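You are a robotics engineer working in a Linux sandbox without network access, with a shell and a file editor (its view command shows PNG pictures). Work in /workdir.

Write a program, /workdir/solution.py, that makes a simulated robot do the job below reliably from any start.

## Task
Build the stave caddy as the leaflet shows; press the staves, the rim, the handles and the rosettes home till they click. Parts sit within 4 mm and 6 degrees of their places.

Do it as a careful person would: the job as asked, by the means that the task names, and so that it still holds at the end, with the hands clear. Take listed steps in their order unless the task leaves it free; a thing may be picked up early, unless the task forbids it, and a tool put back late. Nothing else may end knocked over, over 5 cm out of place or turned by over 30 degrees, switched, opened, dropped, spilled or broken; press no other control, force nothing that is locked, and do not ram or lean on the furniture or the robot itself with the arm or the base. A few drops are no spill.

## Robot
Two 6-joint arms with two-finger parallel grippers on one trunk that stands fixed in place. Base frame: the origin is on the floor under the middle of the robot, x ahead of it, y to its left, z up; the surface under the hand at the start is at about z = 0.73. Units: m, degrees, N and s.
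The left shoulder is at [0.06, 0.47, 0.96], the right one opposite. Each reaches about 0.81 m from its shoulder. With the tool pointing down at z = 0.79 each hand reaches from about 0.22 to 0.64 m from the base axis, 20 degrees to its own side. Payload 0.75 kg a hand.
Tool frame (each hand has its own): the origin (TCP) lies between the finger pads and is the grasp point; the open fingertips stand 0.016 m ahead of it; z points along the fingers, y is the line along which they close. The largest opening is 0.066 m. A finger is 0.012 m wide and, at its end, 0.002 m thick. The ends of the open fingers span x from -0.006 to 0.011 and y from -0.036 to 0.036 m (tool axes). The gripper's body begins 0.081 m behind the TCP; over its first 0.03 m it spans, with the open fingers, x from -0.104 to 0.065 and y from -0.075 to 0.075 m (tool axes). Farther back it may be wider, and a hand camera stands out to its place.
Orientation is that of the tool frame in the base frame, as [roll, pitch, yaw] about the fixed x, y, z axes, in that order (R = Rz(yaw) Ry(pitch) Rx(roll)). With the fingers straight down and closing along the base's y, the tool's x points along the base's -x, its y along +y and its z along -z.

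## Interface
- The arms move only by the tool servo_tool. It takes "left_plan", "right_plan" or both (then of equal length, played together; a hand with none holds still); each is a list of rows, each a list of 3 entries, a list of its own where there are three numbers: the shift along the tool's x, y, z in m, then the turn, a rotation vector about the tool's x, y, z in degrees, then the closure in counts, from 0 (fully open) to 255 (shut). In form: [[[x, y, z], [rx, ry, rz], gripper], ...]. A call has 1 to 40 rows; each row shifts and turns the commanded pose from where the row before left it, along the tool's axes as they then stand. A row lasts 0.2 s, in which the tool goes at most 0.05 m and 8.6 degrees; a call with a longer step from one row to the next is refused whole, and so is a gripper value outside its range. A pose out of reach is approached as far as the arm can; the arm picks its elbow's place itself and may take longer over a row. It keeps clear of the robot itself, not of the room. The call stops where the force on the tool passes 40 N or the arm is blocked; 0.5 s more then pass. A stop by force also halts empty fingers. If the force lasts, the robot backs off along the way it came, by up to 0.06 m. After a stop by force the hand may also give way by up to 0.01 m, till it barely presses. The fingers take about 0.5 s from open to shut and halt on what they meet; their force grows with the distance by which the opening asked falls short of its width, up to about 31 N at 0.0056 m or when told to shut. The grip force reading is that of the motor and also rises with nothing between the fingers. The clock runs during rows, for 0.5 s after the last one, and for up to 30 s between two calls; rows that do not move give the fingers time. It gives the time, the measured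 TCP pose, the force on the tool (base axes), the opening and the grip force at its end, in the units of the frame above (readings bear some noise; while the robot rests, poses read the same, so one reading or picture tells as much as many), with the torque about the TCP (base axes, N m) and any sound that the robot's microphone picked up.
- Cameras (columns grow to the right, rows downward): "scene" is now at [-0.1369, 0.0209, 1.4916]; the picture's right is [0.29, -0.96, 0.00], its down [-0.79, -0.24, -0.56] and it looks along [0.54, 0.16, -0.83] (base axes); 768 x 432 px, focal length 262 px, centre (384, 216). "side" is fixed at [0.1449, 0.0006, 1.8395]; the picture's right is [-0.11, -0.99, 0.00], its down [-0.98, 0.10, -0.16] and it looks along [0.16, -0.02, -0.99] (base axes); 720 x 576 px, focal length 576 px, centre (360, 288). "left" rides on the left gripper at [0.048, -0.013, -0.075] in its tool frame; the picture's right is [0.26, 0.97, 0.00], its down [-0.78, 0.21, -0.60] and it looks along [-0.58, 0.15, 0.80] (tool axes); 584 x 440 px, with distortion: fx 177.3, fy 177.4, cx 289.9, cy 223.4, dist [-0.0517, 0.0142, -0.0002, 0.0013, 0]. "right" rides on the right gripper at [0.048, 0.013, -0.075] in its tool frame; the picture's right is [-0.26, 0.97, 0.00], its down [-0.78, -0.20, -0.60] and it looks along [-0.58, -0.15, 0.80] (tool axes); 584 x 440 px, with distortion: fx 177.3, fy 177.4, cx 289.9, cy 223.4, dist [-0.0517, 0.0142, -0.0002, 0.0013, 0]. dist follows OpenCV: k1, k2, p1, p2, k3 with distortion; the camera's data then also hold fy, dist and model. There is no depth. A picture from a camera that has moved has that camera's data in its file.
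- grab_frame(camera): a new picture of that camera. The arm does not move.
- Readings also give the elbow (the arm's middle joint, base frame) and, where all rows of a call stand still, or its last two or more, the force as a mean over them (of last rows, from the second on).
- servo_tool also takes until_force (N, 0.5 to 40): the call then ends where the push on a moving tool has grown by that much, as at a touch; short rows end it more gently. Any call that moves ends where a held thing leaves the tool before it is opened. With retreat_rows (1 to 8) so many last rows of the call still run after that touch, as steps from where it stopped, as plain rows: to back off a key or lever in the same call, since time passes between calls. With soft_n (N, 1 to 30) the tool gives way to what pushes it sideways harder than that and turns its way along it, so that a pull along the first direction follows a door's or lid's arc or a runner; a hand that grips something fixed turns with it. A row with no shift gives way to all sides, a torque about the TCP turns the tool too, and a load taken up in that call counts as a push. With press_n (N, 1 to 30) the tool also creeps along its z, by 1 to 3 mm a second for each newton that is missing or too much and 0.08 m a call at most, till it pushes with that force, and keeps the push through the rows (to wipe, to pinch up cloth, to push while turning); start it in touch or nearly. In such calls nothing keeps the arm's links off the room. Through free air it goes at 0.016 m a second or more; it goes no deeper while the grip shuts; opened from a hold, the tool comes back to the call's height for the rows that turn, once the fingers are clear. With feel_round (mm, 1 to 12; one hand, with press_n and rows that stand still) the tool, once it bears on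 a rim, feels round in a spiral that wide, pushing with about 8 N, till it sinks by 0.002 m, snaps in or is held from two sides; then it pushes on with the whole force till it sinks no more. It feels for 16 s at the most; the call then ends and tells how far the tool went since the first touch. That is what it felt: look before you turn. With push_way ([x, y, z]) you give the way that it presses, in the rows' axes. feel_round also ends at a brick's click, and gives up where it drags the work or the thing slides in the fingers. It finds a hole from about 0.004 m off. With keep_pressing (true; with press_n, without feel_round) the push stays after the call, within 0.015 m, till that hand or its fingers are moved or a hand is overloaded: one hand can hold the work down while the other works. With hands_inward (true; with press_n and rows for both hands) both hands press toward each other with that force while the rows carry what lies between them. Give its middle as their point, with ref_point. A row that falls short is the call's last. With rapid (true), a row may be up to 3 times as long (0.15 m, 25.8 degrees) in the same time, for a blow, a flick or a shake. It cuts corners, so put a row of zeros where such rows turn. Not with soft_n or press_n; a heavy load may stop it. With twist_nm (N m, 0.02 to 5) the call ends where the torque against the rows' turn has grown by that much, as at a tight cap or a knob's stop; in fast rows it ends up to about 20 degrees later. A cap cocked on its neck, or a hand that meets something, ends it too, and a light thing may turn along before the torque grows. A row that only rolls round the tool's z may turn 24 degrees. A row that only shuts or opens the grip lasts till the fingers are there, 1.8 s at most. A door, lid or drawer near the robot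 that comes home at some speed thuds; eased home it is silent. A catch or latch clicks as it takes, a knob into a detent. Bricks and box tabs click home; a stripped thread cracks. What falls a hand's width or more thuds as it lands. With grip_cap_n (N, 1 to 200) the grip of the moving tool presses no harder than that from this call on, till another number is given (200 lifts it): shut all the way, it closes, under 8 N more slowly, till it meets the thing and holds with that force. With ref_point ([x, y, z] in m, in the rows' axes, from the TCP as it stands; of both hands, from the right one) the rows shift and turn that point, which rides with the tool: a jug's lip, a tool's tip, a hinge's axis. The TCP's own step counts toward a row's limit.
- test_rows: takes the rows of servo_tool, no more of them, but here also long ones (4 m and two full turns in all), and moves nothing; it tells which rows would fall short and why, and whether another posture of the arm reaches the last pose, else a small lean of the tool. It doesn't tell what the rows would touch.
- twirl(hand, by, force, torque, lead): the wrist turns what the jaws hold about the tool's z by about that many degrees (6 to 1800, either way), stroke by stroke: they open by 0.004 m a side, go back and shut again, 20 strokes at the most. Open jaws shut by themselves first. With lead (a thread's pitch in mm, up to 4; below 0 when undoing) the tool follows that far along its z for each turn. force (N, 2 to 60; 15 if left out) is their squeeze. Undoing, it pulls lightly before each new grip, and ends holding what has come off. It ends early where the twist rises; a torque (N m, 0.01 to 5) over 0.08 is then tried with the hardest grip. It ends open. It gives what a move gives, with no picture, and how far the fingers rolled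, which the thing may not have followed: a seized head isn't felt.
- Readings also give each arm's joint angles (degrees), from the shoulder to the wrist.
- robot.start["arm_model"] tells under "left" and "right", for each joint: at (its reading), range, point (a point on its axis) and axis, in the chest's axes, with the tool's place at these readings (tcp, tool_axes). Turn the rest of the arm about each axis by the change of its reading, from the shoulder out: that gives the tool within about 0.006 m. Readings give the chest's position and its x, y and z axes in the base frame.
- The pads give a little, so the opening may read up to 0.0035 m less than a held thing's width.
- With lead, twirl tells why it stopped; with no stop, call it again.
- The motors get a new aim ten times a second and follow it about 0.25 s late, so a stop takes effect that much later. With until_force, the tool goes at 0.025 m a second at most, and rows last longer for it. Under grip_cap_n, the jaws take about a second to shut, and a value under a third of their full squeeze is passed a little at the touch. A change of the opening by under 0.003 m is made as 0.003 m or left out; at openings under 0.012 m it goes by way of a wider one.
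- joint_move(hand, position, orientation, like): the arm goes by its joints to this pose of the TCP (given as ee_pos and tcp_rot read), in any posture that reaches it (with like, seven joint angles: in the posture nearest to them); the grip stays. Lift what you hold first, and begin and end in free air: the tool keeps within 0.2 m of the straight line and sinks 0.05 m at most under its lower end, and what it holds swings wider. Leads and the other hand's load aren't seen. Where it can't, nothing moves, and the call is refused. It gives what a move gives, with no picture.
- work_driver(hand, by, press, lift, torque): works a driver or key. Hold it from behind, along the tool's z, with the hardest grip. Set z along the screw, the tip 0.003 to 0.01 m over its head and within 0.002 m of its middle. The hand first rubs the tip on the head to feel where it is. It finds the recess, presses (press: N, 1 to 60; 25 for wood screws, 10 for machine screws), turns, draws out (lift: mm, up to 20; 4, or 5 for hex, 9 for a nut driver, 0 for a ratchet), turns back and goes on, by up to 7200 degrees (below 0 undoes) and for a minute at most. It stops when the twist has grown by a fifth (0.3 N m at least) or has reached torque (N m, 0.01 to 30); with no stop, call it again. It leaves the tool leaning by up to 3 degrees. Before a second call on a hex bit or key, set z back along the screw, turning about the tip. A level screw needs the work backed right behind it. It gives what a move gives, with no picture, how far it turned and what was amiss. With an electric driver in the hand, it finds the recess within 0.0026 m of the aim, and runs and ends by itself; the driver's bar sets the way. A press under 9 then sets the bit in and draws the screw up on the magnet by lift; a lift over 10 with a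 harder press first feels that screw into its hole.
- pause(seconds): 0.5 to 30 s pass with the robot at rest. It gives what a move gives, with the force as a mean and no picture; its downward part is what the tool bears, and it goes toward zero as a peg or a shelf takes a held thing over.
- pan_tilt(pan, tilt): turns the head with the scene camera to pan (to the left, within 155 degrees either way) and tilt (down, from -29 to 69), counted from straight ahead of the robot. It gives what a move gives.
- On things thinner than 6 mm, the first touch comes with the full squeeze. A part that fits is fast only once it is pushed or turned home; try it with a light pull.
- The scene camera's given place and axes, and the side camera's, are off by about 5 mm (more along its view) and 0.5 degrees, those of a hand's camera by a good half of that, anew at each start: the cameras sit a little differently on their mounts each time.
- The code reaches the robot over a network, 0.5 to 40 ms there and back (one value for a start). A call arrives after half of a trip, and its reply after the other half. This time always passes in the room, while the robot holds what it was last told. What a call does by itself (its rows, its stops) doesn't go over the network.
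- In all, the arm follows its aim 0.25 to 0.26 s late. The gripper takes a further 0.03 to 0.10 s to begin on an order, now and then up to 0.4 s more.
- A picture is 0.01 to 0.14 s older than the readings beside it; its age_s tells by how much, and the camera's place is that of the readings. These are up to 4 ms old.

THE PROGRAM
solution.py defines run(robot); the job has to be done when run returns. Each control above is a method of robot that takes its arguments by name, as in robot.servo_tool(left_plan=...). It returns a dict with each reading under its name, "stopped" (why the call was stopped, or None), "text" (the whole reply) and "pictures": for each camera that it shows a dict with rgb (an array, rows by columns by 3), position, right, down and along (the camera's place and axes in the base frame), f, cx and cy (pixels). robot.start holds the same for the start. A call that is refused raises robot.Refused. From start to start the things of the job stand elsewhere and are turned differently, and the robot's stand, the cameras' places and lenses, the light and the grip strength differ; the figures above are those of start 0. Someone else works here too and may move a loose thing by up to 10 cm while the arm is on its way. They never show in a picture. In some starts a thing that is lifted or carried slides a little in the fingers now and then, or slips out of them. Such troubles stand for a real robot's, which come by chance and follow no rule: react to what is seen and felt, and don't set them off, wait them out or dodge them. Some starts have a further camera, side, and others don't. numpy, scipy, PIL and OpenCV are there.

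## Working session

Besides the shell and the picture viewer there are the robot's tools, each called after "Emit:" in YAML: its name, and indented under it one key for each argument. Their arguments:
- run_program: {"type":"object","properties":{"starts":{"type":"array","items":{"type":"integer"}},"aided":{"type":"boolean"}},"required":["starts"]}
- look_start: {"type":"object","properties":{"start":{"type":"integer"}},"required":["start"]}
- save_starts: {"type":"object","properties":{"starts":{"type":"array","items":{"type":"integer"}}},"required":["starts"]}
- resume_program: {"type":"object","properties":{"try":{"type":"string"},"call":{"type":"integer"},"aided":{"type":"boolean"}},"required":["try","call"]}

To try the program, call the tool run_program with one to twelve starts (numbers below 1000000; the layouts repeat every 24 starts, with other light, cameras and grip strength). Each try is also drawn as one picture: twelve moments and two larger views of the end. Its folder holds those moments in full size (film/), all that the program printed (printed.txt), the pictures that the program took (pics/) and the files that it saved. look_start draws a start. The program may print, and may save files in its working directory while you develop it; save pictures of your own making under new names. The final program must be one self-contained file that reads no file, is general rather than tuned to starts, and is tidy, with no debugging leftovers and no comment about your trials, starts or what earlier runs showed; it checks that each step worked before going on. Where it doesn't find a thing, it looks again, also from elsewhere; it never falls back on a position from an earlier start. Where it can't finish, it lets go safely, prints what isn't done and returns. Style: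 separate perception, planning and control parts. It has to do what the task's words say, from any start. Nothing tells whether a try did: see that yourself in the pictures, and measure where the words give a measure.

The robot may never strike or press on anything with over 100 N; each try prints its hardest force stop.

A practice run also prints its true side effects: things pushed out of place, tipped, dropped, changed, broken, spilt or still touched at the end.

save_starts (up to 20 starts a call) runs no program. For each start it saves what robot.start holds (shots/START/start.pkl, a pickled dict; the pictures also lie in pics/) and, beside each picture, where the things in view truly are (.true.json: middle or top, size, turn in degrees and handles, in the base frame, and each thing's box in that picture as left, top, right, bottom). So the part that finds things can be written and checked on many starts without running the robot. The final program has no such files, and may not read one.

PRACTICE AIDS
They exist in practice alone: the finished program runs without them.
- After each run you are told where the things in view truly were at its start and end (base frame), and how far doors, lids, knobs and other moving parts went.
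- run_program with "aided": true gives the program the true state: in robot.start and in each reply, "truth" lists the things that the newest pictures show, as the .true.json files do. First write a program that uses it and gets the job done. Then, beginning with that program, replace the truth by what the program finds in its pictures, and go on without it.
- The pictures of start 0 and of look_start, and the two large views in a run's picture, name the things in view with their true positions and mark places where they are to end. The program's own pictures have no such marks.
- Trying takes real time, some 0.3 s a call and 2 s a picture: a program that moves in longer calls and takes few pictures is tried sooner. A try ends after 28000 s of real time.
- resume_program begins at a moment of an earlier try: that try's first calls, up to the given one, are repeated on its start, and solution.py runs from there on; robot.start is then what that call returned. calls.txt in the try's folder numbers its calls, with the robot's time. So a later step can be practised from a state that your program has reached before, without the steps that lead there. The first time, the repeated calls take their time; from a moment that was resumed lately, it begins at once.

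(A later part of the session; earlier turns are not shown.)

Emit:
run_program:
  starts: [132,133,134,135,136,137,138,139,140,141,142,143]

```text
start 132: the program ran to its end; ended at 1775 s after 954 calls; force stops 0; side effects: none; picture: runs/080_start132/film.png
truly, at the start (base frame, m): drilled caddy base middle [0.509, -0.051, 0.739], turned 96.0 degrees; lining pad middle [0.321, -0.518, 0.745], turned 26.0 degrees; plaited band middle [0.51, 0.147, 0.747], turned -91.0 degrees; plaited band middle [0.352, 0.309, 0.747], turned -91.0 degrees; plaited band middle [0.532, 0.294, 0.747], turned 7.0 degrees; plaited band middle [0.347, 0.116, 0.747], turned 4.0 degrees; wooden stave middle [0.507, -0.28, 0.786], turned -90.0 degrees; wooden stave middle [0.507, -0.33, 0.786], turned -90.0 degrees; wooden stave middle [0.506, -0.38, 0.786], turned -90.0 degrees; wooden stave middle [0.506, -0.43, 0.786], turned -90.0 degrees; wooden stave middle [0.506, -0.48, 0.786], turned -90.0 degrees; wooden stave middle [0.552, -0.28, 0.786], turned -90.0 degrees; wooden stave middle [0.552, -0.33, 0.786], turned -90.0 degrees; wooden stave middle [0.551, -0.38, 0.786], turned -90.0 degrees; wooden stave middle [0.551, -0.43, 0.786], turned -90.0 degrees; wooden stave middle [0.551, -0.48, 0.786], turned -90.0 degrees
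truly, at the end (base frame, m): drilled caddy base middle [0.323, -0.032, 0.739], turned 171.0 degrees; lining pad middle [0.321, -0.032, 0.755], turned -10.0 degrees; plaited band middle [0.324, -0.032, 0.757], turned 171.0 degrees; plaited band middle [0.322, -0.032, 0.775], turned -9.0 degrees; plaited band middle [0.323, -0.033, 0.793], turned -10.0 degrees; plaited band middle [0.322, -0.032, 0.811], turned -9.0 degrees; wooden stave middle [0.364, 0.0, 0.784], turned -49.0 degrees; wooden stave middle [0.379, -0.023, 0.784], turned 3.0 degrees; wooden stave middle [0.329, 0.005, 0.784], turned -48.0 degrees; wooden stave middle [0.293, 0.011, 0.784], turned -33.0 degrees; wooden stave middle [0.373, -0.058, 0.784], turned -15.0 degrees; wooden stave middle [0.272, -0.006, 0.784], turned -42.0 degrees; wooden stave middle [0.352, -0.075, 0.784], turned -54.0 degrees; wooden stave middle [0.267, -0.041, 0.784], turned -39.0 degrees; wooden stave middle [0.317, -0.07, 0.784], turned -47.0 degrees; wooden stave middle [0.281, -0.064, 0.784], turned -4.0 degrees
The caddy is built.

start 133: the program ran to its end; ended at 1743 s after 948 calls; force stops 0; side effects: none; picture: runs/080_start133/film.png
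truly, at the start (base frame, m): drilled caddy base middle [0.539, -0.002, 0.739], turned 130.0 degrees; lining pad middle [0.366, -0.417, 0.745], turned -88.0 degrees; plaited band middle [0.55, 0.214, 0.747], turned -91.0 degrees; plaited band middle [0.384, 0.373, 0.747], turned 84.0 degrees; plaited band middle [0.553, 0.374, 0.747], turned -91.0 degrees; plaited band middle [0.414, 0.23, 0.747], turned 4.0 degrees; wooden stave middle [0.554, -0.226, 0.786], turned -88.0 degrees; wooden stave middle [0.556, -0.276, 0.786], turned -88.0 degrees; wooden stave middle [0.558, -0.326, 0.786], turned -88.0 degrees; wooden stave middle [0.56, -0.376, 0.786], turned -88.0 degrees; wooden stave middle [0.561, -0.426, 0.786], turned -88.0 degrees; wooden stave middle [0.599, -0.224, 0.786], turned -88.0 degrees; wooden stave middle [0.601, -0.274, 0.786], turned -88.0 degrees; wooden stave middle [0.603, -0.324, 0.786], turned -88.0 degrees; wooden stave middle [0.604, -0.374, 0.786], turned -88.0 degrees; wooden stave middle [0.606, -0.424, 0.786], turned -88.0 degrees
truly, at the end (base frame, m): drilled caddy base middle [0.347, -0.025, 0.739], turned 166.0 degrees; lining pad middle [0.346, -0.024, 0.755], turned 166.0 degrees; plaited band middle [0.348, -0.024, 0.757], turned 165.0 degrees; plaited band middle [0.347, -0.025, 0.775], turned 166.0 degrees; plaited band middle [0.348, -0.026, 0.793], turned 166.0 degrees; plaited band middle [0.348, -0.026, 0.811], turned -14.0 degrees; wooden stave middle [0.303, -0.053, 0.784], turned 61.0 degrees; wooden stave middle [0.391, 0.003, 0.784], turned -50.0 degrees; wooden stave middle [0.404, -0.021, 0.784], turned -26.0 degrees; wooden stave middle [0.356, 0.012, 0.784], turned -56.0 degrees; wooden stave middle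 [0.321, 0.02, 0.784], turned -45.0 degrees; wooden stave middle [0.395, -0.056, 0.784], turned -56.0 degrees; wooden stave middle [0.299, 0.005, 0.784], turned -43.0 degrees; wooden stave middle [0.373, -0.071, 0.784], turned -54.0 degrees; wooden stave middle [0.29, -0.03, 0.784], turned 5.0 degrees; wooden stave middle [0.338, -0.062, 0.784], turned -64.0 degrees
The caddy is built.

start 134: the program ran to its end; ended at 1202 s after 640 calls; force stops 0; side effects: none; picture: runs/080_start134/film.png
truly, at the start (base frame, m): drilled caddy base middle [0.355, -0.015, 0.739], turned -12.0 degrees; lining pad middle [0.27, -0.456, 0.745], turned 74.0 degrees; plaited band middle [0.474, 0.198, 0.747], turned -87.0 degrees; plaited band middle [0.28, 0.354, 0.747], turned -154.0 degrees; plaited band middle [0.466, 0.358, 0.747], turned -87.0 degrees; plaited band middle [0.315, 0.189, 0.747], turned -87.0 degrees; wooden stave middle [0.478, -0.217, 0.786], turned -89.0 degrees; wooden stave middle [0.478, -0.267, 0.786], turned -89.0 degrees; wooden stave middle [0.479, -0.317, 0.786], turned -89.0 degrees; wooden stave middle [0.479, -0.367, 0.786], turned -89.0 degrees; wooden stave middle [0.48, -0.417, 0.786], turned -89.0 degrees; wooden stave middle [0.523, -0.217, 0.786], turned -89.0 degrees; wooden stave middle [0.523, -0.267, 0.786], turned -89.0 degrees; wooden stave middle [0.524, -0.317, 0.786], turned -89.0 degrees; wooden stave middle [0.524, -0.367, 0.786], turned -89.0 degrees; wooden stave middle [0.525, -0.417, 0.786], turned -89.0 degrees
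truly, at the end (base frame, m): drilled caddy base middle [0.308, -0.026, 0.739], turned -13.0 degrees; lining pad middle [0.309, -0.026, 0.755], turned -13.0 degrees; plaited band middle [0.474, 0.198, 0.747], turned -87.0 degrees; plaited band middle [0.28, 0.354, 0.747], turned -154.0 degrees; plaited band middle [0.466, 0.358, 0.747], turned -87.0 degrees; plaited band middle [0.315, 0.189, 0.747], turned -87.0 degrees; wooden stave middle [0.351, 0.003, 0.784], turned -94.0 degrees; wooden stave middle [0.316, 0.011, 0.784], turned -45.0 degrees; wooden stave middle [0.364, -0.02, 0.784], turned -13.0 degrees; wooden stave middle [0.281, 0.019, 0.784], turned -36.0 degrees; wooden stave middle [0.259, 0.004, 0.784], turned -31.0 degrees; wooden stave middle [0.356, -0.055, 0.784], turned -60.0 degrees; wooden stave middle [0.479, -0.029, 0.734], turned 29.0 degrees; wooden stave middle [0.524, -0.317, 0.786], turned -89.0 degrees; wooden stave middle [0.524, -0.367, 0.786], turned -89.0 degrees; wooden stave middle [0.525, -0.417, 0.786], turned -89.0 degrees
Stopped, as it does not come to sit right. Not done: the staves, the bands, the rim, the handles, the rosettes.

start 135: the program ran to its end; ended at 1425 s after 779 calls; force stops 0; side effects: none; picture: runs/080_start135/film.png
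truly, at the start (base frame, m): drilled caddy base middle [0.549, -0.061, 0.739], turned 159.0 degrees; lining pad middle [0.377, -0.342, 0.745], turned 129.0 degrees; plaited band middle [0.579, 0.132, 0.747], turned -14.0 degrees; plaited band middle [0.41, 0.345, 0.747], turned -90.0 degrees; plaited band middle [0.57, 0.345, 0.747], turned -90.0 degrees; plaited band middle [0.384, 0.176, 0.747], turned 64.0 degrees; wooden stave middle [0.576, -0.225, 0.786], turned -90.0 degrees; wooden stave middle [0.576, -0.275, 0.786], turned -90.0 degrees; wooden stave middle [0.577, -0.325, 0.786], turned -90.0 degrees; wooden stave middle [0.577, -0.375, 0.786], turned -90.0 degrees; wooden stave middle [0.577, -0.425, 0.786], turned -90.0 degrees; wooden stave middle [0.621, -0.224, 0.786], turned -90.0 degrees; wooden stave middle [0.621, -0.274, 0.786], turned -90.0 degrees; wooden stave middle [0.622, -0.324, 0.786], turned -90.0 degrees; wooden stave middle [0.622, -0.374, 0.786], turned -90.0 degrees; wooden stave middle [0.622, -0.424, 0.786], turned -90.0 degrees
truly, at the end (base frame, m): drilled caddy base middle [0.355, -0.023, 0.739], turned 167.0 degrees; lining pad middle [0.354, -0.024, 0.755], turned 167.0 degrees; plaited band middle [0.354, -0.024, 0.757], turned -12.0 degrees; plaited band middle [0.354, -0.024, 0.775], turned -12.0 degrees; plaited band middle [0.355, -0.024, 0.793], turned 167.0 degrees; plaited band middle [0.356, -0.025, 0.811], turned 167.0 degrees; wooden stave middle [0.399, 0.006, 0.784], turned -55.0 degrees; wooden stave middle [0.412, -0.017, 0.784], turned -30.0 degrees; wooden stave middle [0.364, 0.014, 0.784], turned -28.0 degrees; wooden stave middle [0.328, 0.022, 0.784], turned -39.0 degrees; wooden stave middle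 [0.404, -0.053, 0.784], turned -52.0 degrees; wooden stave middle [0.306, 0.006, 0.784], turned -50.0 degrees; wooden stave middle [0.382, -0.068, 0.784], turned -50.0 degrees; wooden stave middle [0.299, -0.029, 0.784], turned -45.0 degrees; wooden stave middle [0.347, -0.06, 0.784], turned -49.0 degrees; wooden stave middle [0.312, -0.053, 0.784], turned -23.0 degrees
The caddy is built.

start 136: the program ran to its end; ended at 2013 s after 1168 calls; force stops 0; side effects: none; picture: runs/080_start136/film.png
truly, at the start (base frame, m): drilled caddy base middle [0.518, 0.02, 0.739], turned -78.0 degrees; lining pad middle [0.337, -0.392, 0.745], turned -54.0 degrees; plaited band middle [0.504, 0.212, 0.747], turned 81.0 degrees; plaited band middle [0.347, 0.395, 0.747], turned -91.0 degrees; plaited band middle [0.542, 0.393, 0.747], turned -97.0 degrees; plaited band middle [0.342, 0.219, 0.747], turned -53.0 degrees; wooden stave middle [0.525, -0.175, 0.786], turned -90.0 degrees; wooden stave middle [0.525, -0.225, 0.786], turned -90.0 degrees; wooden stave middle [0.525, -0.275, 0.786], turned -90.0 degrees; wooden stave middle [0.525, -0.325, 0.786], turned -90.0 degrees; wooden stave middle [0.525, -0.375, 0.786], turned -90.0 degrees; wooden stave middle [0.57, -0.175, 0.786], turned -90.0 degrees; wooden stave middle [0.57, -0.225, 0.786], turned -90.0 degrees; wooden stave middle [0.57, -0.275, 0.786], turned -90.0 degrees; wooden stave middle [0.57, -0.325, 0.786], turned -90.0 degrees; wooden stave middle [0.57, -0.375, 0.786], turned -90.0 degrees
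truly, at the end (base frame, m): drilled caddy base middle [0.323, -0.035, 0.739], turned -11.0 degrees; lining pad middle [0.323, -0.035, 0.755], turned -11.0 degrees; plaited band middle [0.324, -0.036, 0.757], turned -11.0 degrees; plaited band middle [0.322, -0.036, 0.775], turned -12.0 degrees; plaited band middle [0.323, -0.036, 0.793], turned -12.0 degrees; plaited band middle [0.343, 0.219, 0.747], turned -53.0 degrees; wooden stave middle [0.366, -0.004, 0.784], turned -72.0 degrees; wooden stave middle [0.379, -0.028, 0.784], turned -27.0 degrees; wooden stave middle [0.33, 0.003, 0.784], turned -55.0 degrees; wooden stave middle [0.295, 0.01, 0.784], turned -36.0 degrees; wooden stave middle [0.372, -0.063, 0.784], turned -48.0 degrees; wooden stave middle [0.273, -0.006, 0.784], turned -61.0 degrees; wooden stave middle [0.35, -0.079, 0.784], turned -62.0 degrees; wooden stave middle [0.266, -0.041, 0.784], turned -41.0 degrees; wooden stave middle [0.315, -0.072, 0.784], turned -44.0 degrees; wooden stave middle [0.28, -0.065, 0.784], turned -29.0 degrees
Stopped, as it does not come to sit right. Not done: the bands, the rim, the handles, the rosettes.

start 137: the program ran to its end; ended at 1433 s after 807 calls; force stops 0; side effects: none; picture: runs/080_start137/film.png
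truly, at the start (base frame, m): drilled caddy base middle [0.363, -0.095, 0.739], turned 104.0 degrees; lining pad middle [0.232, -0.461, 0.745], turned -91.0 degrees; plaited band middle [0.45, 0.1, 0.747], turned 98.0 degrees; plaited band middle [0.237, 0.321, 0.747], turned -88.0 degrees; plaited band middle [0.42, 0.31, 0.747], turned -89.0 degrees; plaited band middle [0.234, 0.138, 0.747], turned -129.0 degrees; wooden stave middle [0.431, -0.281, 0.786], turned -91.0 degrees; wooden stave middle [0.43, -0.331, 0.786], turned -91.0 degrees; wooden stave middle [0.429, -0.381, 0.786], turned -91.0 degrees; wooden stave middle [0.428, -0.431, 0.786], turned -91.0 degrees; wooden stave middle [0.427, -0.481, 0.786], turned -91.0 degrees; wooden stave middle [0.476, -0.282, 0.786], turned -91.0 degrees; wooden stave middle [0.475, -0.332, 0.786], turned -91.0 degrees; wooden stave middle [0.474, -0.382, 0.786], turned -91.0 degrees; wooden stave middle [0.473, -0.432, 0.786], turned -91.0 degrees; wooden stave middle [0.472, -0.482, 0.786], turned -91.0 degrees
truly, at the end (base frame, m): drilled caddy base middle [0.308, -0.02, 0.739], turned 168.0 degrees; lining pad middle [0.309, -0.021, 0.755], turned -12.0 degrees; plaited band middle [0.308, -0.021, 0.757], turned 169.0 degrees; plaited band middle [0.307, -0.021, 0.775], turned -11.0 degrees; plaited band middle [0.307, -0.022, 0.793], turned -11.0 degrees; plaited band middle [0.307, -0.022, 0.811], turned -12.0 degrees; wooden stave middle [0.351, 0.01, 0.784], turned -46.0 degrees; wooden stave middle [0.315, 0.017, 0.784], turned -41.0 degrees; wooden stave middle [0.364, -0.014, 0.784], turned -26.0 degrees; wooden stave middle [0.28, 0.024, 0.784], turned -32.0 degrees; wooden stave middle [0.258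, 0.008, 0.784], turned -19.0 degrees; wooden stave middle [0.357, -0.049, 0.784], turned -52.0 degrees; wooden stave middle [0.335, -0.065, 0.784], turned -54.0 degrees; wooden stave middle [0.251, -0.027, 0.784], turned -39.0 degrees; wooden stave middle [0.3, -0.058, 0.784], turned -43.0 degrees; wooden stave middle [0.265, -0.05, 0.784], turned -10.0 degrees
The caddy is built.

start 138: the program ran to its end; ended at 1214 s after 678 calls; force stops 0; side effects: none; picture: runs/080_start138/film.png
truly, at the start (base frame, m): drilled caddy base middle [0.528, 0.03, 0.739], turned 170.0 degrees; lining pad middle [0.392, -0.351, 0.745], turned 95.0 degrees; plaited band middle [0.561, 0.236, 0.747], turned -111.0 degrees; plaited band middle [0.403, 0.482, 0.747], turned -2.0 degrees; plaited band middle [0.574, 0.458, 0.747], turned -91.0 degrees; plaited band middle [0.411, 0.301, 0.747], turned -91.0 degrees; wooden stave middle [0.58, -0.126, 0.786], turned -90.0 degrees; wooden stave middle [0.581, -0.176, 0.786], turned -90.0 degrees; wooden stave middle [0.581, -0.226, 0.786], turned -90.0 degrees; wooden stave middle [0.582, -0.276, 0.786], turned -90.0 degrees; wooden stave middle [0.582, -0.326, 0.786], turned -90.0 degrees; wooden stave middle [0.625, -0.125, 0.786], turned -90.0 degrees; wooden stave middle [0.626, -0.175, 0.786], turned -90.0 degrees; wooden stave middle [0.626, -0.225, 0.786], turned -90.0 degrees; wooden stave middle [0.627, -0.275, 0.786], turned -90.0 degrees; wooden stave middle [0.627, -0.325, 0.786], turned -90.0 degrees
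truly, at the end (base frame, m): drilled caddy base middle [0.398, 0.002, 0.739], turned 168.0 degrees; lining pad middle [0.398, 0.002, 0.755], turned 168.0 degrees; plaited band middle [0.399, 0.002, 0.757], turned 168.0 degrees; plaited band middle [0.399, 0.001, 0.775], turned -12.0 degrees; plaited band middle [0.398, 0.001, 0.793], turned 168.0 degrees; plaited band middle [0.399, 0.002, 0.811], turned -12.0 degrees; wooden stave middle [0.441, 0.032, 0.784], turned -75.0 degrees; wooden stave middle [0.454, 0.008, 0.784], turned -50.0 degrees; wooden stave middle [0.406, 0.039, 0.784], turned -54.0 degrees; wooden stave middle [0.371, 0.047, 0.784], turned -48.0 degrees; wooden stave middle [0.447, -0.027, 0.784], turned -52.0 degrees; wooden stave middle [0.349, 0.031, 0.784], turned -62.0 degrees; wooden stave middle [0.425, -0.043, 0.784], turned -73.0 degrees; wooden stave middle [0.39, -0.035, 0.784], turned -56.0 degrees; wooden stave middle [0.341, -0.004, 0.784], turned -49.0 degrees; wooden stave middle [0.355, -0.027, 0.784], turned -26.0 degrees
The caddy is built.

start 139: the program ran to its end; ended at 1592 s after 862 calls; force stops 0; side effects: none; picture: runs/080_start139/film.png
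truly, at the start (base frame, m): drilled caddy base middle [0.51, 0.013, 0.739], turned 179.0 degrees; lining pad middle [0.395, -0.343, 0.745], turned 82.0 degrees; plaited band middle [0.572, 0.197, 0.747], turned -60.0 degrees; plaited band middle [0.43, 0.415, 0.747], turned 178.0 degrees; plaited band middle [0.659, 0.369, 0.747], turned 156.0 degrees; plaited band middle [0.391, 0.238, 0.747], turned -178.0 degrees; wooden stave middle [0.573, -0.167, 0.786], turned -92.0 degrees; wooden stave middle [0.572, -0.217, 0.786], turned -92.0 degrees; wooden stave middle [0.57, -0.267, 0.786], turned -92.0 degrees; wooden stave middle [0.569, -0.317, 0.786], turned -92.0 degrees; wooden stave middle [0.567, -0.367, 0.786], turned -92.0 degrees; wooden stave middle [0.618, -0.168, 0.786], turned -92.0 degrees; wooden stave middle [0.617, -0.218, 0.786], turned -92.0 degrees; wooden stave middle [0.615, -0.268, 0.786], turned -92.0 degrees; wooden stave middle [0.614, -0.318, 0.786], turned -92.0 degrees; wooden stave middle [0.612, -0.368, 0.786], turned -92.0 degrees
truly, at the end (base frame, m): drilled caddy base middle [0.361, -0.014, 0.739], turned 170.0 degrees; lining pad middle [0.361, -0.016, 0.755], turned -10.0 degrees; plaited band middle [0.362, -0.016, 0.757], turned 170.0 degrees; plaited band middle [0.362, -0.015, 0.775], turned 170.0 degrees; plaited band middle [0.362, -0.015, 0.793], turned -11.0 degrees; plaited band middle [0.362, -0.016, 0.811], turned 169.0 degrees; wooden stave middle [0.403, 0.017, 0.784], turned -71.0 degrees; wooden stave middle [0.418, -0.006, 0.784], turned -33.0 degrees; wooden stave middle [0.368, 0.023, 0.784], turned -46.0 degrees; wooden stave middle [0.333, 0.03, 0.784], turned -42.0 degrees; wooden stave middle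 [0.411, -0.042, 0.784], turned -56.0 degrees; wooden stave middle [0.311, 0.013, 0.784], turned -56.0 degrees; wooden stave middle [0.39, -0.058, 0.784], turned -46.0 degrees; wooden stave middle [0.354, -0.052, 0.784], turned -49.0 degrees; wooden stave middle [0.305, -0.022, 0.784], turned -45.0 degrees; wooden stave middle [0.319, -0.045, 0.784], turned -29.0 degrees
The caddy is built.

start 140: the program ran to its end; ended at 1420 s after 774 calls; force stops 0; side effects: none; picture: runs/080_start140/film.png
truly, at the start (base frame, m): drilled caddy base middle [0.425, -0.079, 0.739], turned 14.0 degrees; lining pad middle [0.33, -0.513, 0.745], turned 177.0 degrees; plaited band middle [0.529, 0.128, 0.747], turned -91.0 degrees; plaited band middle [0.362, 0.285, 0.747], turned 157.0 degrees; plaited band middle [0.558, 0.271, 0.747], turned 173.0 degrees; plaited band middle [0.369, 0.13, 0.747], turned -91.0 degrees; wooden stave middle [0.514, -0.26, 0.786], turned -87.0 degrees; wooden stave middle [0.517, -0.31, 0.786], turned -87.0 degrees; wooden stave middle [0.52, -0.36, 0.786], turned -87.0 degrees; wooden stave middle [0.523, -0.41, 0.786], turned -87.0 degrees; wooden stave middle [0.525, -0.46, 0.786], turned -87.0 degrees; wooden stave middle [0.559, -0.258, 0.786], turned -87.0 degrees; wooden stave middle [0.562, -0.308, 0.786], turned -87.0 degrees; wooden stave middle [0.565, -0.358, 0.786], turned -87.0 degrees; wooden stave middle [0.568, -0.408, 0.786], turned -87.0 degrees; wooden stave middle [0.57, -0.458, 0.786], turned -87.0 degrees
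truly, at the end (base frame, m): drilled caddy base middle [0.303, -0.026, 0.739], turned -9.0 degrees; lining pad middle [0.302, -0.024, 0.755], turned 170.0 degrees; plaited band middle [0.302, -0.027, 0.757], turned 170.0 degrees; plaited band middle [0.302, -0.027, 0.775], turned 170.0 degrees; plaited band middle [0.303, -0.027, 0.793], turned 170.0 degrees; plaited band middle [0.304, -0.027, 0.811], turned -10.0 degrees; wooden stave middle [0.344, 0.005, 0.784], turned -39.0 degrees; wooden stave middle [0.359, -0.018, 0.784], turned -23.0 degrees; wooden stave middle [0.309, 0.011, 0.784], turned -45.0 degrees; wooden stave middle [0.273, 0.017, 0.784], turned -40.0 degrees; wooden stave middle [0.353, -0.053, 0.784], turned -23.0 degrees; wooden stave middle [0.252, 0.0, 0.784], turned -39.0 degrees; wooden stave middle [0.332, -0.07, 0.784], turned -52.0 degrees; wooden stave middle [0.246, -0.035, 0.784], turned -40.0 degrees; wooden stave middle [0.296, -0.064, 0.784], turned -36.0 degrees; wooden stave middle [0.261, -0.058, 0.784], turned 9.0 degrees
The caddy is built.

start 141: the program ran to its end; ended at 1382 s after 761 calls; force stops 0; side effects: none; picture: runs/080_start141/film.png
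truly, at the start (base frame, m): drilled caddy base middle [0.544, -0.046, 0.739], turned -64.0 degrees; lining pad middle [0.399, -0.43, 0.745], turned 2.0 degrees; plaited band middle [0.569, 0.152, 0.747], turned 76.0 degrees; plaited band middle [0.404, 0.354, 0.747], turned -89.0 degrees; plaited band middle [0.592, 0.326, 0.747], turned -154.0 degrees; plaited band middle [0.389, 0.193, 0.747], turned -12.0 degrees; wooden stave middle [0.585, -0.236, 0.786], turned -93.0 degrees; wooden stave middle [0.583, -0.285, 0.786], turned -93.0 degrees; wooden stave middle [0.58, -0.335, 0.786], turned -93.0 degrees; wooden stave middle [0.578, -0.385, 0.786], turned -93.0 degrees; wooden stave middle [0.576, -0.435, 0.786], turned -93.0 degrees; wooden stave middle [0.63, -0.238, 0.786], turned -93.0 degrees; wooden stave middle [0.628, -0.288, 0.786], turned -93.0 degrees; wooden stave middle [0.625, -0.338, 0.786], turned -93.0 degrees; wooden stave middle [0.623, -0.387, 0.786], turned -93.0 degrees; wooden stave middle [0.621, -0.437, 0.786], turned -93.0 degrees
truly, at the end (base frame, m): drilled caddy base middle [0.354, -0.024, 0.739], turned -10.0 degrees; lining pad middle [0.355, -0.024, 0.755], turned -10.0 degrees; plaited band middle [0.354, -0.025, 0.757], turned -10.0 degrees; plaited band middle [0.355, -0.024, 0.775], turned -10.0 degrees; plaited band middle [0.355, -0.025, 0.793], turned 170.0 degrees; plaited band middle [0.354, -0.025, 0.811], turned -10.0 degrees; wooden stave middle [0.396, 0.007, 0.784], turned -62.0 degrees; wooden stave middle [0.411, -0.016, 0.784], turned -34.0 degrees; wooden stave middle [0.361, 0.014, 0.784], turned -47.0 degrees; wooden stave middle [0.326, 0.02, 0.784], turned -41.0 degrees; wooden stave middle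 [0.404, -0.051, 0.784], turned -53.0 degrees; wooden stave middle [0.304, 0.004, 0.784], turned -35.0 degrees; wooden stave middle [0.383, -0.067, 0.784], turned -56.0 degrees; wooden stave middle [0.347, -0.061, 0.784], turned -47.0 degrees; wooden stave middle [0.298, -0.032, 0.784], turned -42.0 degrees; wooden stave middle [0.312, -0.054, 0.784], turned -26.0 degrees
The caddy is built.

start 142: the program ran to its end; ended at 1248 s after 696 calls; force stops 0; side effects: none; picture: runs/080_start142/film.png
truly, at the start (base frame, m): drilled caddy base middle [0.416, -0.033, 0.739], turned 59.0 degrees; lining pad middle [0.351, -0.434, 0.745], turned -87.0 degrees; plaited band middle [0.505, 0.14, 0.747], turned -85.0 degrees; plaited band middle [0.352, 0.34, 0.747], turned -88.0 degrees; plaited band middle [0.512, 0.345, 0.747], turned -88.0 degrees; plaited band middle [0.342, 0.145, 0.747], turned 20.0 degrees; wooden stave middle [0.525, -0.225, 0.786], turned -90.0 degrees; wooden stave middle [0.525, -0.275, 0.786], turned -90.0 degrees; wooden stave middle [0.525, -0.325, 0.786], turned -90.0 degrees; wooden stave middle [0.525, -0.375, 0.786], turned -90.0 degrees; wooden stave middle [0.525, -0.425, 0.786], turned -90.0 degrees; wooden stave middle [0.57, -0.225, 0.786], turned -90.0 degrees; wooden stave middle [0.57, -0.275, 0.786], turned -90.0 degrees; wooden stave middle [0.57, -0.325, 0.786], turned -90.0 degrees; wooden stave middle [0.57, -0.375, 0.786], turned -90.0 degrees; wooden stave middle [0.57, -0.425, 0.786], turned -90.0 degrees
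truly, at the end (base frame, m): drilled caddy base middle [0.299, -0.03, 0.739], turned -11.0 degrees; lining pad middle [0.301, -0.031, 0.755], turned 169.0 degrees; plaited band middle [0.299, -0.031, 0.757], turned 169.0 degrees; plaited band middle [0.299, -0.03, 0.775], turned -11.0 degrees; plaited band middle [0.298, -0.031, 0.793], turned -11.0 degrees; plaited band middle [0.299, -0.031, 0.811], turned -11.0 degrees; wooden stave middle [0.342, 0.0, 0.784], turned -64.0 degrees; wooden stave middle [0.356, -0.023, 0.784], turned -31.0 degrees; wooden stave middle [0.307, 0.007, 0.784], turned -46.0 degrees; wooden stave middle [0.272, 0.014, 0.784], turned -41.0 degrees; wooden stave middle [0.349, -0.058, 0.784], turned -55.0 degrees; wooden stave middle [0.25, -0.002, 0.784], turned -42.0 degrees; wooden stave middle [0.327, -0.074, 0.784], turned -50.0 degrees; wooden stave middle [0.243, -0.037, 0.784], turned -37.0 degrees; wooden stave middle [0.292, -0.067, 0.784], turned -50.0 degrees; wooden stave middle [0.257, -0.06, 0.784], turned -42.0 degrees
The caddy is built.

start 143: the program ran to its end; ended at 1546 s after 863 calls; force stops 0; side effects: none; picture: runs/080_start143/film.png
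truly, at the start (base frame, m): drilled caddy base middle [0.563, -0.002, 0.739], turned 15.0 degrees; lining pad middle [0.449, -0.475, 0.745], turned 132.0 degrees; plaited band middle [0.594, 0.187, 0.747], turned -3.0 degrees; plaited band middle [0.41, 0.345, 0.747], turned -90.0 degrees; plaited band middle [0.641, 0.336, 0.747], turned -2.0 degrees; plaited band middle [0.41, 0.185, 0.747], turned -90.0 degrees; wooden stave middle [0.555, -0.235, 0.786], turned -82.0 degrees; wooden stave middle [0.562, -0.284, 0.786], turned -82.0 degrees; wooden stave middle [0.568, -0.334, 0.786], turned -82.0 degrees; wooden stave middle [0.575, -0.383, 0.786], turned -82.0 degrees; wooden stave middle [0.582, -0.433, 0.786], turned -82.0 degrees; wooden stave middle [0.6, -0.229, 0.786], turned -82.0 degrees; wooden stave middle [0.606, -0.278, 0.786], turned -82.0 degrees; wooden stave middle [0.613, -0.328, 0.786], turned -82.0 degrees; wooden stave middle [0.62, -0.377, 0.786], turned -82.0 degrees; wooden stave middle [0.626, -0.427, 0.786], turned -82.0 degrees
truly, at the end (base frame, m): drilled caddy base middle [0.352, -0.024, 0.739], turned -3.0 degrees; lining pad middle [0.351, -0.023, 0.755], turned 177.0 degrees; plaited band middle [0.351, -0.024, 0.757], turned -4.0 degrees; plaited band middle [0.353, -0.025, 0.775], turned -3.0 degrees; plaited band middle [0.352, -0.025, 0.793], turned -3.0 degrees; plaited band middle [0.352, -0.025, 0.811], turned -3.0 degrees; wooden stave middle [0.39, 0.012, 0.784], turned -51.0 degrees; wooden stave middle [0.407, -0.009, 0.784], turned -18.0 degrees; wooden stave middle [0.354, 0.014, 0.784], turned -42.0 degrees; wooden stave middle [0.318, 0.016, 0.784], turned -30.0 degrees; wooden stave middle [0.405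, -0.045, 0.784], turned -29.0 degrees; wooden stave middle [0.299, -0.003, 0.784], turned -45.0 degrees; wooden stave middle [0.386, -0.064, 0.784], turned -49.0 degrees; wooden stave middle [0.35, -0.062, 0.784], turned -60.0 degrees; wooden stave middle [0.297, -0.039, 0.784], turned -37.0 degrees; wooden stave middle [0.314, -0.06, 0.784], turned 16.0 degrees
The caddy is built.
```

```bash
cd /workdir/runs; ls 080_start134 080_start134/pics | head -20; ls 080_start134/pics | wc -l; sed -n 255,420p 080_start134/calls.txt | cut -c1-150 | grep -n -i "stop\|thud\|left the" ; head -5 080_start134/calls.txt
```

```text
080_start134:
calls.txt
film
film.png
pics
printed.txt
solution.py

080_start134/pics:
000_left.json
000_left.png
000_right.json
000_right.png
000_scene.json
000_scene.png
000_side.json
000_side.png
005_left.json
005_left.png
007_left.json
306
1 2.1 s joint_move
2 3.3 s joint_move
3 6.8 s servo_tool
4 6.8 s grab_frame
5 8.7 s servo_tool
```

View /workdir/runs/080_start134/film.png

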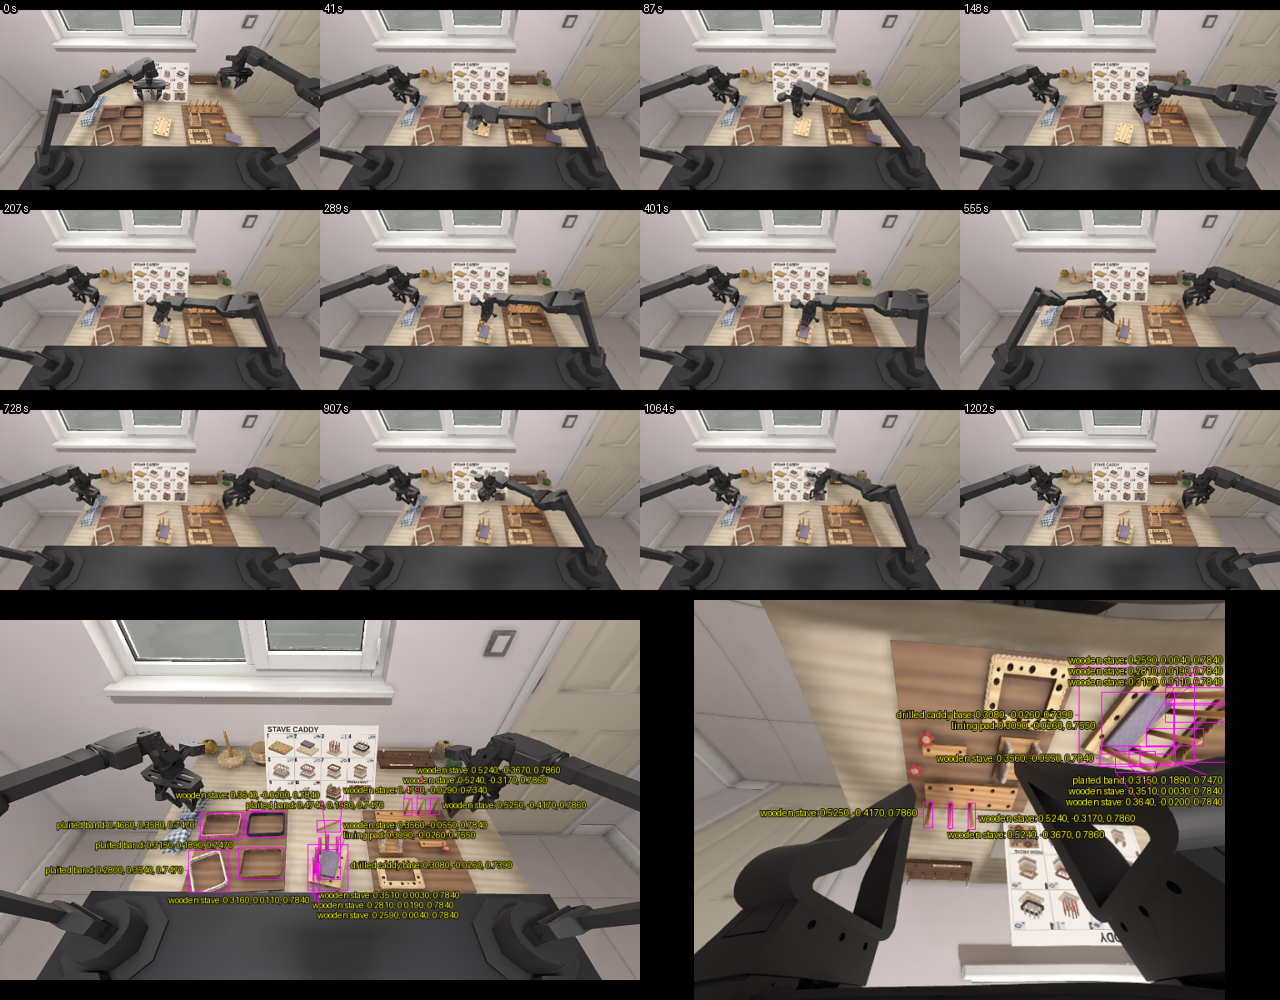

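```bash
cd /workdir/dev; ls /workdir/runs/080_start134/pics/*.png | sed 's/.*\///' | tr '\n' ' '; echo; cat src/70_job.py
```

```text
000_left.png 000_right.png 000_scene.png 000_side.png 005_left.png 007_left.png 009_left.png 012_left.png 014_left.png 017_left.png 019_left.png 022_left.png 026_right.png 028_right.png 030_right.png 033_right.png 035_right.png 038_right.png 040_right.png 043_right.png 045_right.png 048_right.png 050_right.png 053_right.png 055_right.png 058_right.png 060_right.png 063_right.png 079_right.png 081_right.png 084_right.png 086_right.png 089_right.png 102_right.png 115_right.png 117_right.png 126_right.png 128_right.png 146_right.png 148_right.png 156_right.png 159_right.png 174_right.png 177_right.png 186_right.png 188_right.png 205_right.png 208_right.png 226_right.png 228_right.png 238_right.png 240_right.png 257_right.png 259_right.png 265_right.png 268_right.png 283_right.png 285_right.png 294_right.png 297_right.png 310_right.png 313_right.png 319_right.png 329_right.png 331_right.png 333_right.png 335_right.png 337_right.png 339_right.png 342_right.png 344_right.png 346_right.png 349_left.png 370_right.png 373_right.png 375_right.png 377_right.png 379_right.png 381_right.png 383_right.png 385_right.png 387_right.png 391_left.png 411_right.png 413_right.png 415_right.png 417_right.png 419_right.png 421_right.png 423_right.png 425_right.png 428_right.png 431_left.png 450_right.png 452_right.png 454_right.png 456_right.png 458_right.png 460_right.png 462_right.png 464_right.png 466_right.png 470_left.png 490_right.png 492_right.png 494_right.png 496_right.png 498_right.png 500_right.png 502_right.png 504_right.png 506_right.png 509_left.png 530_right.png 532_right.png 534_right.png 536_right.png 539_right.png 541_right.png 543_right.png 545_right.png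 547_right.png 550_left.png 570_right.png 572_right.png 574_right.png 576_right.png 578_right.png 580_right.png 582_right.png 584_right.png 588_right.png 591_left.png 611_right.png 613_right.png 615_right.png 617_right.png 619_right.png 621_right.png 624_right.png 626_right.png 628_right.png 631_left.png 652_right.png 655_right.png 657_right.png 659_right.png 661_right.png 663_right.png 665_right.png 667_right.png 669_right.png 672_left.png 


# ======================================================================================
# The job: what is known of the table, and finding things on it
# ======================================================================================

# Distance, turn, lean and side lean of the views in which an arm learns its offsets.
LEARNING_VIEWS = [(0.22, 0, 0, 0), (0.21, -45, 10, 0), (0.21, 0, 10, -22), (0.21, 45, 10, 0), (0.21, 0, 10, 22),
                  (0.24, 0, 35, 0), (0.28, 20, 0, 0)]
ALL_ROUND = [(0, 0, 0), (-20, 8, -24), (20, 8, 24), (0, 30, 0)]
PLATE_HEIGHTS = {"base": BASE_TOP, "rim": TRAY + RIM_THICKNESS}
MIDDLE_SPOTS = [(x, y) for y in (0.0, 0.12, -0.12) for x in (0.44, 0.32, 0.55)]
LEFT_SPOTS = [(0.43, 0.28), (0.33, 0.22), (0.53, 0.2), (0.56, 0.38), (0.33, 0.4), (0.25, 0.28), (0.45, 0.48), (0.62, 0.28)]
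RIGHT_SPOTS = [(0.33, -0.22), (0.25, -0.25), (0.43, -0.25), (0.33, -0.4), (0.45, -0.42), (0.23, -0.42), (0.33, -0.1),
               (0.55, -0.3), (0.55, -0.48), (0.33, -0.58)]


class Scout:
    """Looks for the parts with the hands' cameras and remembers where they are."""

    def __init__(self, robot):
        self.left, self.right = Arm(robot, "left"), Arm(robot, "right")
        self.records, self.outlines, self.table_views = [], {}, []
        self.places, self.rosettes, self.mistaken = {}, [], []
        self.looks, self.layers, self.rimmed, self.handles = 0, 0, False, []
        self.floor, self.on_rim, self.caught, self.offered = SAFE_HEIGHT, [], None, False
        self.standing = np.zeros(len(STAVE_HOLES), bool)
        self.racked = np.ones(len(RACK_PLACES), bool)

    def home(self, arm):
        return pose((0.33, -0.36 * arm.chain.side, 1.0), hand_down(20 * arm.chain.side))

    def park(self, arm):
        if gap(arm.target, self.home(arm))[0] > 0.02:
            arm.travel(self.home(arm), 0.94)

    def look_at(self, arm, target, *how):
        """Pictures the target; None if the arm cannot get such a view."""
        floor = self.crossing(arm)
        tool = viewpoint(arm.chain, np.asarray(target, float), *how, floor=floor)
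        if tool is None:
            return None
        arm.travel(tool, floor)
        return arm.past_load(arm.look())

    def crossing(self, arm):
        """The height at which a hand, with what it holds, clears all that is on the table."""
        return max(self.floor, self.floor - FINGERTIP - 5 * MM + arm.overhang())

    def sweep(self, arm, spots):
        """Overviews of these spots of the table, one after the other."""
        for (x, y), turn in zip(spots, itertools.cycle((0, -30, 25))):
            view = self.look_at(arm, (x, y, TRAY), 0.3, turn)
            if view is not None:
                yield view, (x, y)

    def near(self, arm, place, spots):
        """Views of a place: two close ones, then overviews about it and of other spots."""
        for _ in range(2):
            self.looks += 1
            turn = (0, 30, -30)[self.looks % 3]
            view = self.look_at(arm, place - (0, 0.12 * arm.chain.side * arm.holds, 0), 0.22, turn)
            if view is not None:
                yield view, place[:2]
        around = [place[:2] + shift for shift in ((0, 0), (0.08, 0), (0, 0.1), (0, -0.1))]
        yield from self.sweep(arm, around + spots)

    def learn(self, arm, name, spots, views):
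        """Finds a plate and pictures it from several sides, for the arm's calibration."""
        z, taken = PLATE_HEIGHTS[name], []
        for view, _ in self.sweep(arm, spots):
            taken.append(view)
            sighting = sight_plates(view, z).get(name)
            if sighting:
                break
        else:
            raise Trouble("the %s is not to be seen" % name)
        self.records.append((arm.chain, name, z, sighting))
        for how in views:
            view = self.look_at(arm, sighting.plate[:3, 3], *how)
            if view is not None:
                taken.append(view)
                found = sight_plates(view, z).get(name)
                if found:
                    sighting = found
                    self.records.append((arm.chain, name, z, found))
        if arm.chain not in self.outlines:
            arm.chain.mount_error, self.outlines[arm.chain] = sight_fingers(arm.chain, taken)
        plates = calibrate(self.records, self.outlines)
        for (_, kind, height, _), plate in zip(self.records, plates):
            self.places[kind] = levelled(plate, height)
        self.table_views += [(arm.chain, view) for view in taken]
        for chain, view in self.table_views:
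            view.camera = chain.true_pose(view.joints) @ chain.mount()

    def get_ready(self):
        """Calibrates both arms on the base and the rim, and finds the stave rack."""
        for arm in (self.left, self.right):
            arm.jump(self.home(arm))
        self.learn(self.left, "base", MIDDLE_SPOTS, LEARNING_VIEWS)
        self.park(self.left)
        self.learn(self.right, "base", [self.places["base"][:2, 3]] + MIDDLE_SPOTS, LEARNING_VIEWS)
        self.learn(self.right, "rim", RIGHT_SPOTS, LEARNING_VIEWS[:4])
        self.seek_rack()
        for _, view in self.table_views[-4:]:
            self.note_rosettes(view)

    def seek_rack(self):
        """Finds the stave rack, starting behind the rim."""
        for spot in [self.places["rim"][:2, 3] + (0.2, -0.07), (0.5, -0.3), (0.6, -0.3), (0.5, -0.4), (0.5, -0.2)]:
            views = [self.look_at(self.right, (*spot, 0.78), 0.24, turn, 15) for turn in (-25, 25)]
            views = [view for view in views if view is not None]
            if views:
                rack, scores = find_rack(views, spot)
                note("rack", rack[:2, 3], scores)
                if np.median(scores) > 0.15:
                    self.places["rack"] = rack
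                    self.note_rosettes(views[0])
                    return
        raise Trouble("the staves are not to be seen")

    def note_rosettes(self, view, middle=None):
        """Notes the rosettes that a view shows about a point or the right tray, and returns them."""
        view = view.behind([apply(self.places["base"], CADDY_BODY)] * self.rimmed)
        seen = find_rosettes(view, apply(self.places["rack"], TRAY_MIDDLE) if middle is None else middle, 0.26, TRAY)
        self.rosettes = seen + [old for old in self.rosettes if all(gap(old, new)[0] > 0.02 for new in seen)]
        return seen

    def layer_height(self, more=0):
        return BASE_TOP + (self.layers + more) * BAND_HEIGHT

    def rim_seat(self, above=0.0):
        return levelled(self.places["base"], STAVE_TOP + above)

    def caddy_guesses(self, view):
        """Poses at which the view may show the base, beginning with the known one."""
        known = self.places["base"]
        yield known
        if self.rimmed:
            yield from rim_guesses(view, known[:2, 3], 0.22, STAVE_TOP)
        yield from find_pads(view, known[:2, 3], 0.2, BASE_TOP)
        if self.layers:
            yield from band_guesses(view, known[:2, 3], 0.25, self.layer_height(-1))
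        sighting = sight_plates(view, BASE_TOP, least=7).get("base")
        if sighting:
            yield sighting.plate

    def spot_caddy(self, view):
        """Notes the base's pose if the view shows it; returns whether it does."""
        known, fits = self.places["base"], []
        for guess in self.caddy_guesses(view):
            guess = turned_like(levelled(guess, BASE_TOP), known)
            if self.rimmed:
                rim = levelled(guess, STAVE_TOP)
                hidden = view.behind([apply(rim, body) for body in self.on_rim])
                fits.append(fit_rim(hidden, rim, (5, 5, 1.5, 0.3, 0.3, 3)))
            else:
                fits.append(fit_caddy(view, guess, self.standing, self.layers)[:2])
            if fits[-1][1] > 0.72:
                break
        place, backing = max(fits, key=lambda fit: fit[1])
        note("caddy", (place - known)[:3, 3] / MM, wrap(yaw_of(place) - yaw_of(known)), [f[1] for f in fits])
        if backing > 0.53:
            self.places["base"] = levelled(place, BASE_TOP)
        return backing > 0.53

    def seek_caddy(self, arm):
        """Finds the base where it was, or else near by; returns the view that shows it."""
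        middle = self.places["base"][:3, 3] + 0.06 * self.rimmed * UP
        for view, _ in self.near(arm, middle, MIDDLE_SPOTS):
            if self.spot_caddy(view):
                return view
        raise Trouble("the base is not to be seen")

    def seek_pad(self):
        """Finds the pad in two views that agree, and notes the rosettes that they show."""
        arm = self.right
        start = self.places["pad"] if "pad" in self.places else self.places["rack"] @ flat_pose(-0.2, -0.09, 0, 0)
        for view, spot in self.near(arm, start[:3, 3], RIGHT_SPOTS + MIDDLE_SPOTS):
            for pad in find_pads(view, spot, 0.25, TRAY, ANY_LEVEL):
                second = self.look_at(arm, pad[:3, 3], 0.19, -25)
                for again in find_pads(second, pad[:2, 3], 0.1, pad[2, 3], ANY_LEVEL) if second else []:
                    if np.linalg.norm((again - pad)[:2, 3]) < 0.012:
                        self.places["pad"] = fit_pad([view, second], again, ANY_LEVEL)[0]
                        self.note_rosettes(view)
                        return self.places["pad"]
        raise Trouble("the pad is not to be seen")

    def past_staves(self, view):
        """The view without what the standing staves hide."""
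        return view.behind([apply(self.places["base"], STAVE_CORE + hole - HOLE_DEPTH * UP) for hole in STAVE_HOLES[self.standing]])

    def past_upright(self, view):
        """The view without what the standing and the racked staves hide."""
        return self.past_staves(view).behind([apply(self.places["rack"], STAVE_CORE + foot) for foot in RACK_PLACES[self.racked]])

    def all_round(self, arm, target, distance):
        """Views of a target from several sides, for finding a fallen stave."""
        arm.closure = 0
        views = (self.look_at(arm, target, distance, *how) for how in ALL_ROUND)
        return [self.past_upright(view) for view in views if view is not None]

    def seek_stave(self):
        """Finds a fallen stave, along the way from the rack to the base and then all about.

        What looks like one is looked at closely; if nothing is clear, the likeliest is taken.
        """
        base, rack, checked = self.places["base"][:2, 3], self.places["rack"][:2, 3], []
        spots = [self.places["stave"][:2, 3]] if "stave" in self.places else []
        between = (base + rack) / 2
        spots += [base, between, between - (0.15, 0), rack, base + (0, 0.12), base + (0.15, 0), rack - (0.2, 0.05), rack + (0.12, 0)]
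        for spot in spots:
            views = self.all_round(self.right, (*spot, TRAY), 0.26)
            fits = [fit_lying_stave(views[k:] + views[:k], guess) for k in range(len(views))
                    for guess in lying_guesses(views[k], spot, 0.18)]
            for stave, likeness in sorted(fits, key=lambda fit: -fit[1]):
                others = self.mistaken + [fit[0] for fit in checked]
                if likeness > 0.17 and all(np.linalg.norm((stave - other)[:2, 3]) > 0.015 for other in others):
                    close = self.all_round(self.right, stave[:3, 3], 0.17)
                    checked.append(fit_lying_stave(close + views * (len(close) < 3), stave, range(-8, 9, 4)))
                    note("lying?", stave[:3, 3] / MM, likeness, checked[-1][0][:3, 3] / MM, yaw_of(checked[-1][0]), tilt_of(checked[-1][0]), checked[-1][1], len(close))
                    if checked[-1][1] > 0.27:
                        return checked[-1][0]
        stave, likeness = max(checked, key=lambda fit: fit[1], default=(None, 0))
        if likeness < 0.2:
            self.mistaken, self.racked[self.slot] = [], True
            raise Trouble("the stave that has left the rack is not to be seen")
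        return stave

    def sight_laid_pad(self, arm):
        """The pose of the pad on or near the base; None if it is not there."""
        arm.closure = 0
        view, base = self.past_staves(self.seek_caddy(arm)), self.places["base"]
        fits = [fit_pad([view], guess, (5, 5, 5)) for guess in [base] + pad_guesses(view, base[:2, 3], 0.15, BASE_TOP)]
        pad, backing = max(fits, key=lambda fit: fit[1])
        note("pad on base", apply(inverse(base), pad[:3, 3]) / MM, wrap(yaw_of(pad) - yaw_of(base), 180), [f[1] for f in fits])
        return turned_like(pad, base) if backing > 0.45 else None

    def seek_band(self, colour):
        """Finds a band in two views that agree, and notes the other bands that they show."""
        arm = self.left
        start = self.places[colour][:3, 3] if colour in self.places else np.array([*LEFT_SPOTS[0], TRAY])
        for view, spot in self.near(arm, start, LEFT_SPOTS + MIDDLE_SPOTS):
            band = self.note_bands(view, spot).get(colour)
            second = None if band is None else self.look_at(arm, band[:3, 3], 0.22, -25)
            again = second and self.note_bands(second, band[:2, 3]).get(colour)
            if again is not None and gap(turned_like(again, band), band)[0] < 0.012:
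                self.places[colour] = fit_band([view, second], again)[0]
                return self.places[colour]
        raise Trouble("the %s band is not to be seen" % colour)

    def note_bands(self, view, middle):
        """Notes the loose bands that a view shows, and returns them by colour."""
        found = {colour: place for colour, place in find_bands(view, middle, 0.28, TRAY).items()
                 if gap(place, self.places["base"])[0] > 0.08}
        self.places.update(found)
        return found

    def seek_rim(self):
        for view, _ in self.near(self.right, self.places["rim"][:3, 3], RIGHT_SPOTS + MIDDLE_SPOTS):
            sighting = sight_plates(view, PLATE_HEIGHTS["rim"]).get("rim")
            if sighting:
                self.places["rim"] = levelled(sighting.plate, sighting.plate[2, 3])
                return self.places["rim"]
        raise Trouble("the rim is not to be seen")

    def seek_handle(self):
        """Finds a handle in its rack."""
        slots = [self.places["rack"] @ slot for slot in HANDLE_SLOTS]
        for view, _ in self.near(self.right, (self.places["rack"] @ HANDLE_RACK)[:3, 3], []):
            self.note_rosettes(view)
            for slot in slots:
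                note("handle?", handle_shows(view, slot))
                if handle_shows(view, slot) > 0.5:
                    return slot
        raise Trouble("no handle is to be seen")

    def seek_rosette(self):
        """Finds a loose rosette in two views that agree."""
        arm = self.right
        start = self.rosettes[0][:3, 3] if self.rosettes else apply(self.places["rack"], TRAY_MIDDLE)
        for view, spot in self.near(arm, start, RIGHT_SPOTS + MIDDLE_SPOTS):
            for rosette in self.note_rosettes(view, spot):
                second = self.look_at(arm, rosette[:3, 3], 0.2, -30, 15)
                for again in find_rosettes(second, rosette[:2, 3], 0.04, TRAY) if second else []:
                    place, likeness = max((fit_rosette([view, second], shifted(again, lower * UP), 6) for lower in (0, TABLE - TRAY)),
                                          key=lambda fit: fit[1])
                    note("rosette", place[:3, 3] / MM, tilt_of(place), yaw_of(place), likeness)
                    if likeness > 0.36 and place[2, 3] < TRAY + 0.025:
                        self.rosettes = [other for other in self.rosettes if gap(other, place)[0] > 0.025]
                        return place
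        raise Trouble("no rosette is to be seen")

    def band_blocks(self):
        """The bands that wait for their turn."""
        return [Block(self.places[colour], np.add(BAND_HALF, BAND_WALL / 2), TRAY + BAND_HEIGHT, BAND_CORNER, BAND_WALL)
                for colour in BANDS[self.layers + 1:] if colour in self.places]

    def tray_blocks(self, without=None):
        """What stands on the right tray, but for the stave in one slot."""
        rack = self.places["rack"]
        blocks = [Block(rack, (0.035, 0.112), TRAY + RACK_HEIGHT), Block(rack @ ROSETTE_RACK, (0.012, 0.045), TRAY + 0.014),
                  Block(rack @ HANDLE_RACK, HANDLE_RACK_HALF, TRAY + 0.013)]
        blocks += [Block(rack @ slot, (0.046, 0.007), TRAY + 0.055) for slot in HANDLE_SLOTS if len(self.handles) < 2]
        blocks += [post(apply(rack, RACK_PLACES[slot]), STAVE_RADIUS, TRAY + STAVE_LENGTH)
                   for slot in np.flatnonzero(self.racked) if slot != without]
        return blocks + [post(rosette[:3, 3], ROSETTE_RADIUS, rosette[2, 3] + HEART_TOP) for rosette in self.rosettes]

    def low_blocks(self):
        """All that is known to stand about while the staves are set."""
        base, rim = self.places["base"], self.places["rim"]
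        return self.tray_blocks() + self.stave_blocks() + [Block(rim, BASE_HALF, rim[2, 3]), Block(base, BASE_HALF, BASE_TOP),
                                                           Block(base, PAD_HALF, BASE_TOP + PAD_THICKNESS)]

    def rack_berth(self):
        """The room that a hand which leans far has to leave the racked staves."""
        return [post(foot, 0.016, TRAY + STAVE_LENGTH + 0.005) for foot in apply(self.places["rack"], RACK_PLACES[self.racked])]

    def spare_spots(self):
        """Spots of the right tray that are free once the pad and the rim have left it."""
        return apply(self.places["rack"], [(-0.21, y, 0) for y in (-0.08, -0.02, 0.04)])

    def caddy_blocks(self):
        """The caddy with its rim, and its handles."""
        rim = self.rim_seat()
        return [Block(rim, (0.072, 0.056), STAVE_TOP - 0.008)] + [Block(rim @ seat, (0.04, 0.005), STAVE_TOP + HANDLE_TOP)
                                                                  for seat in self.handles]

    def stave_blocks(self):
        return [post(hole, STAVE_RADIUS, STAVE_TOP) for hole in apply(self.places["base"], STAVE_HOLES[self.standing])]
```

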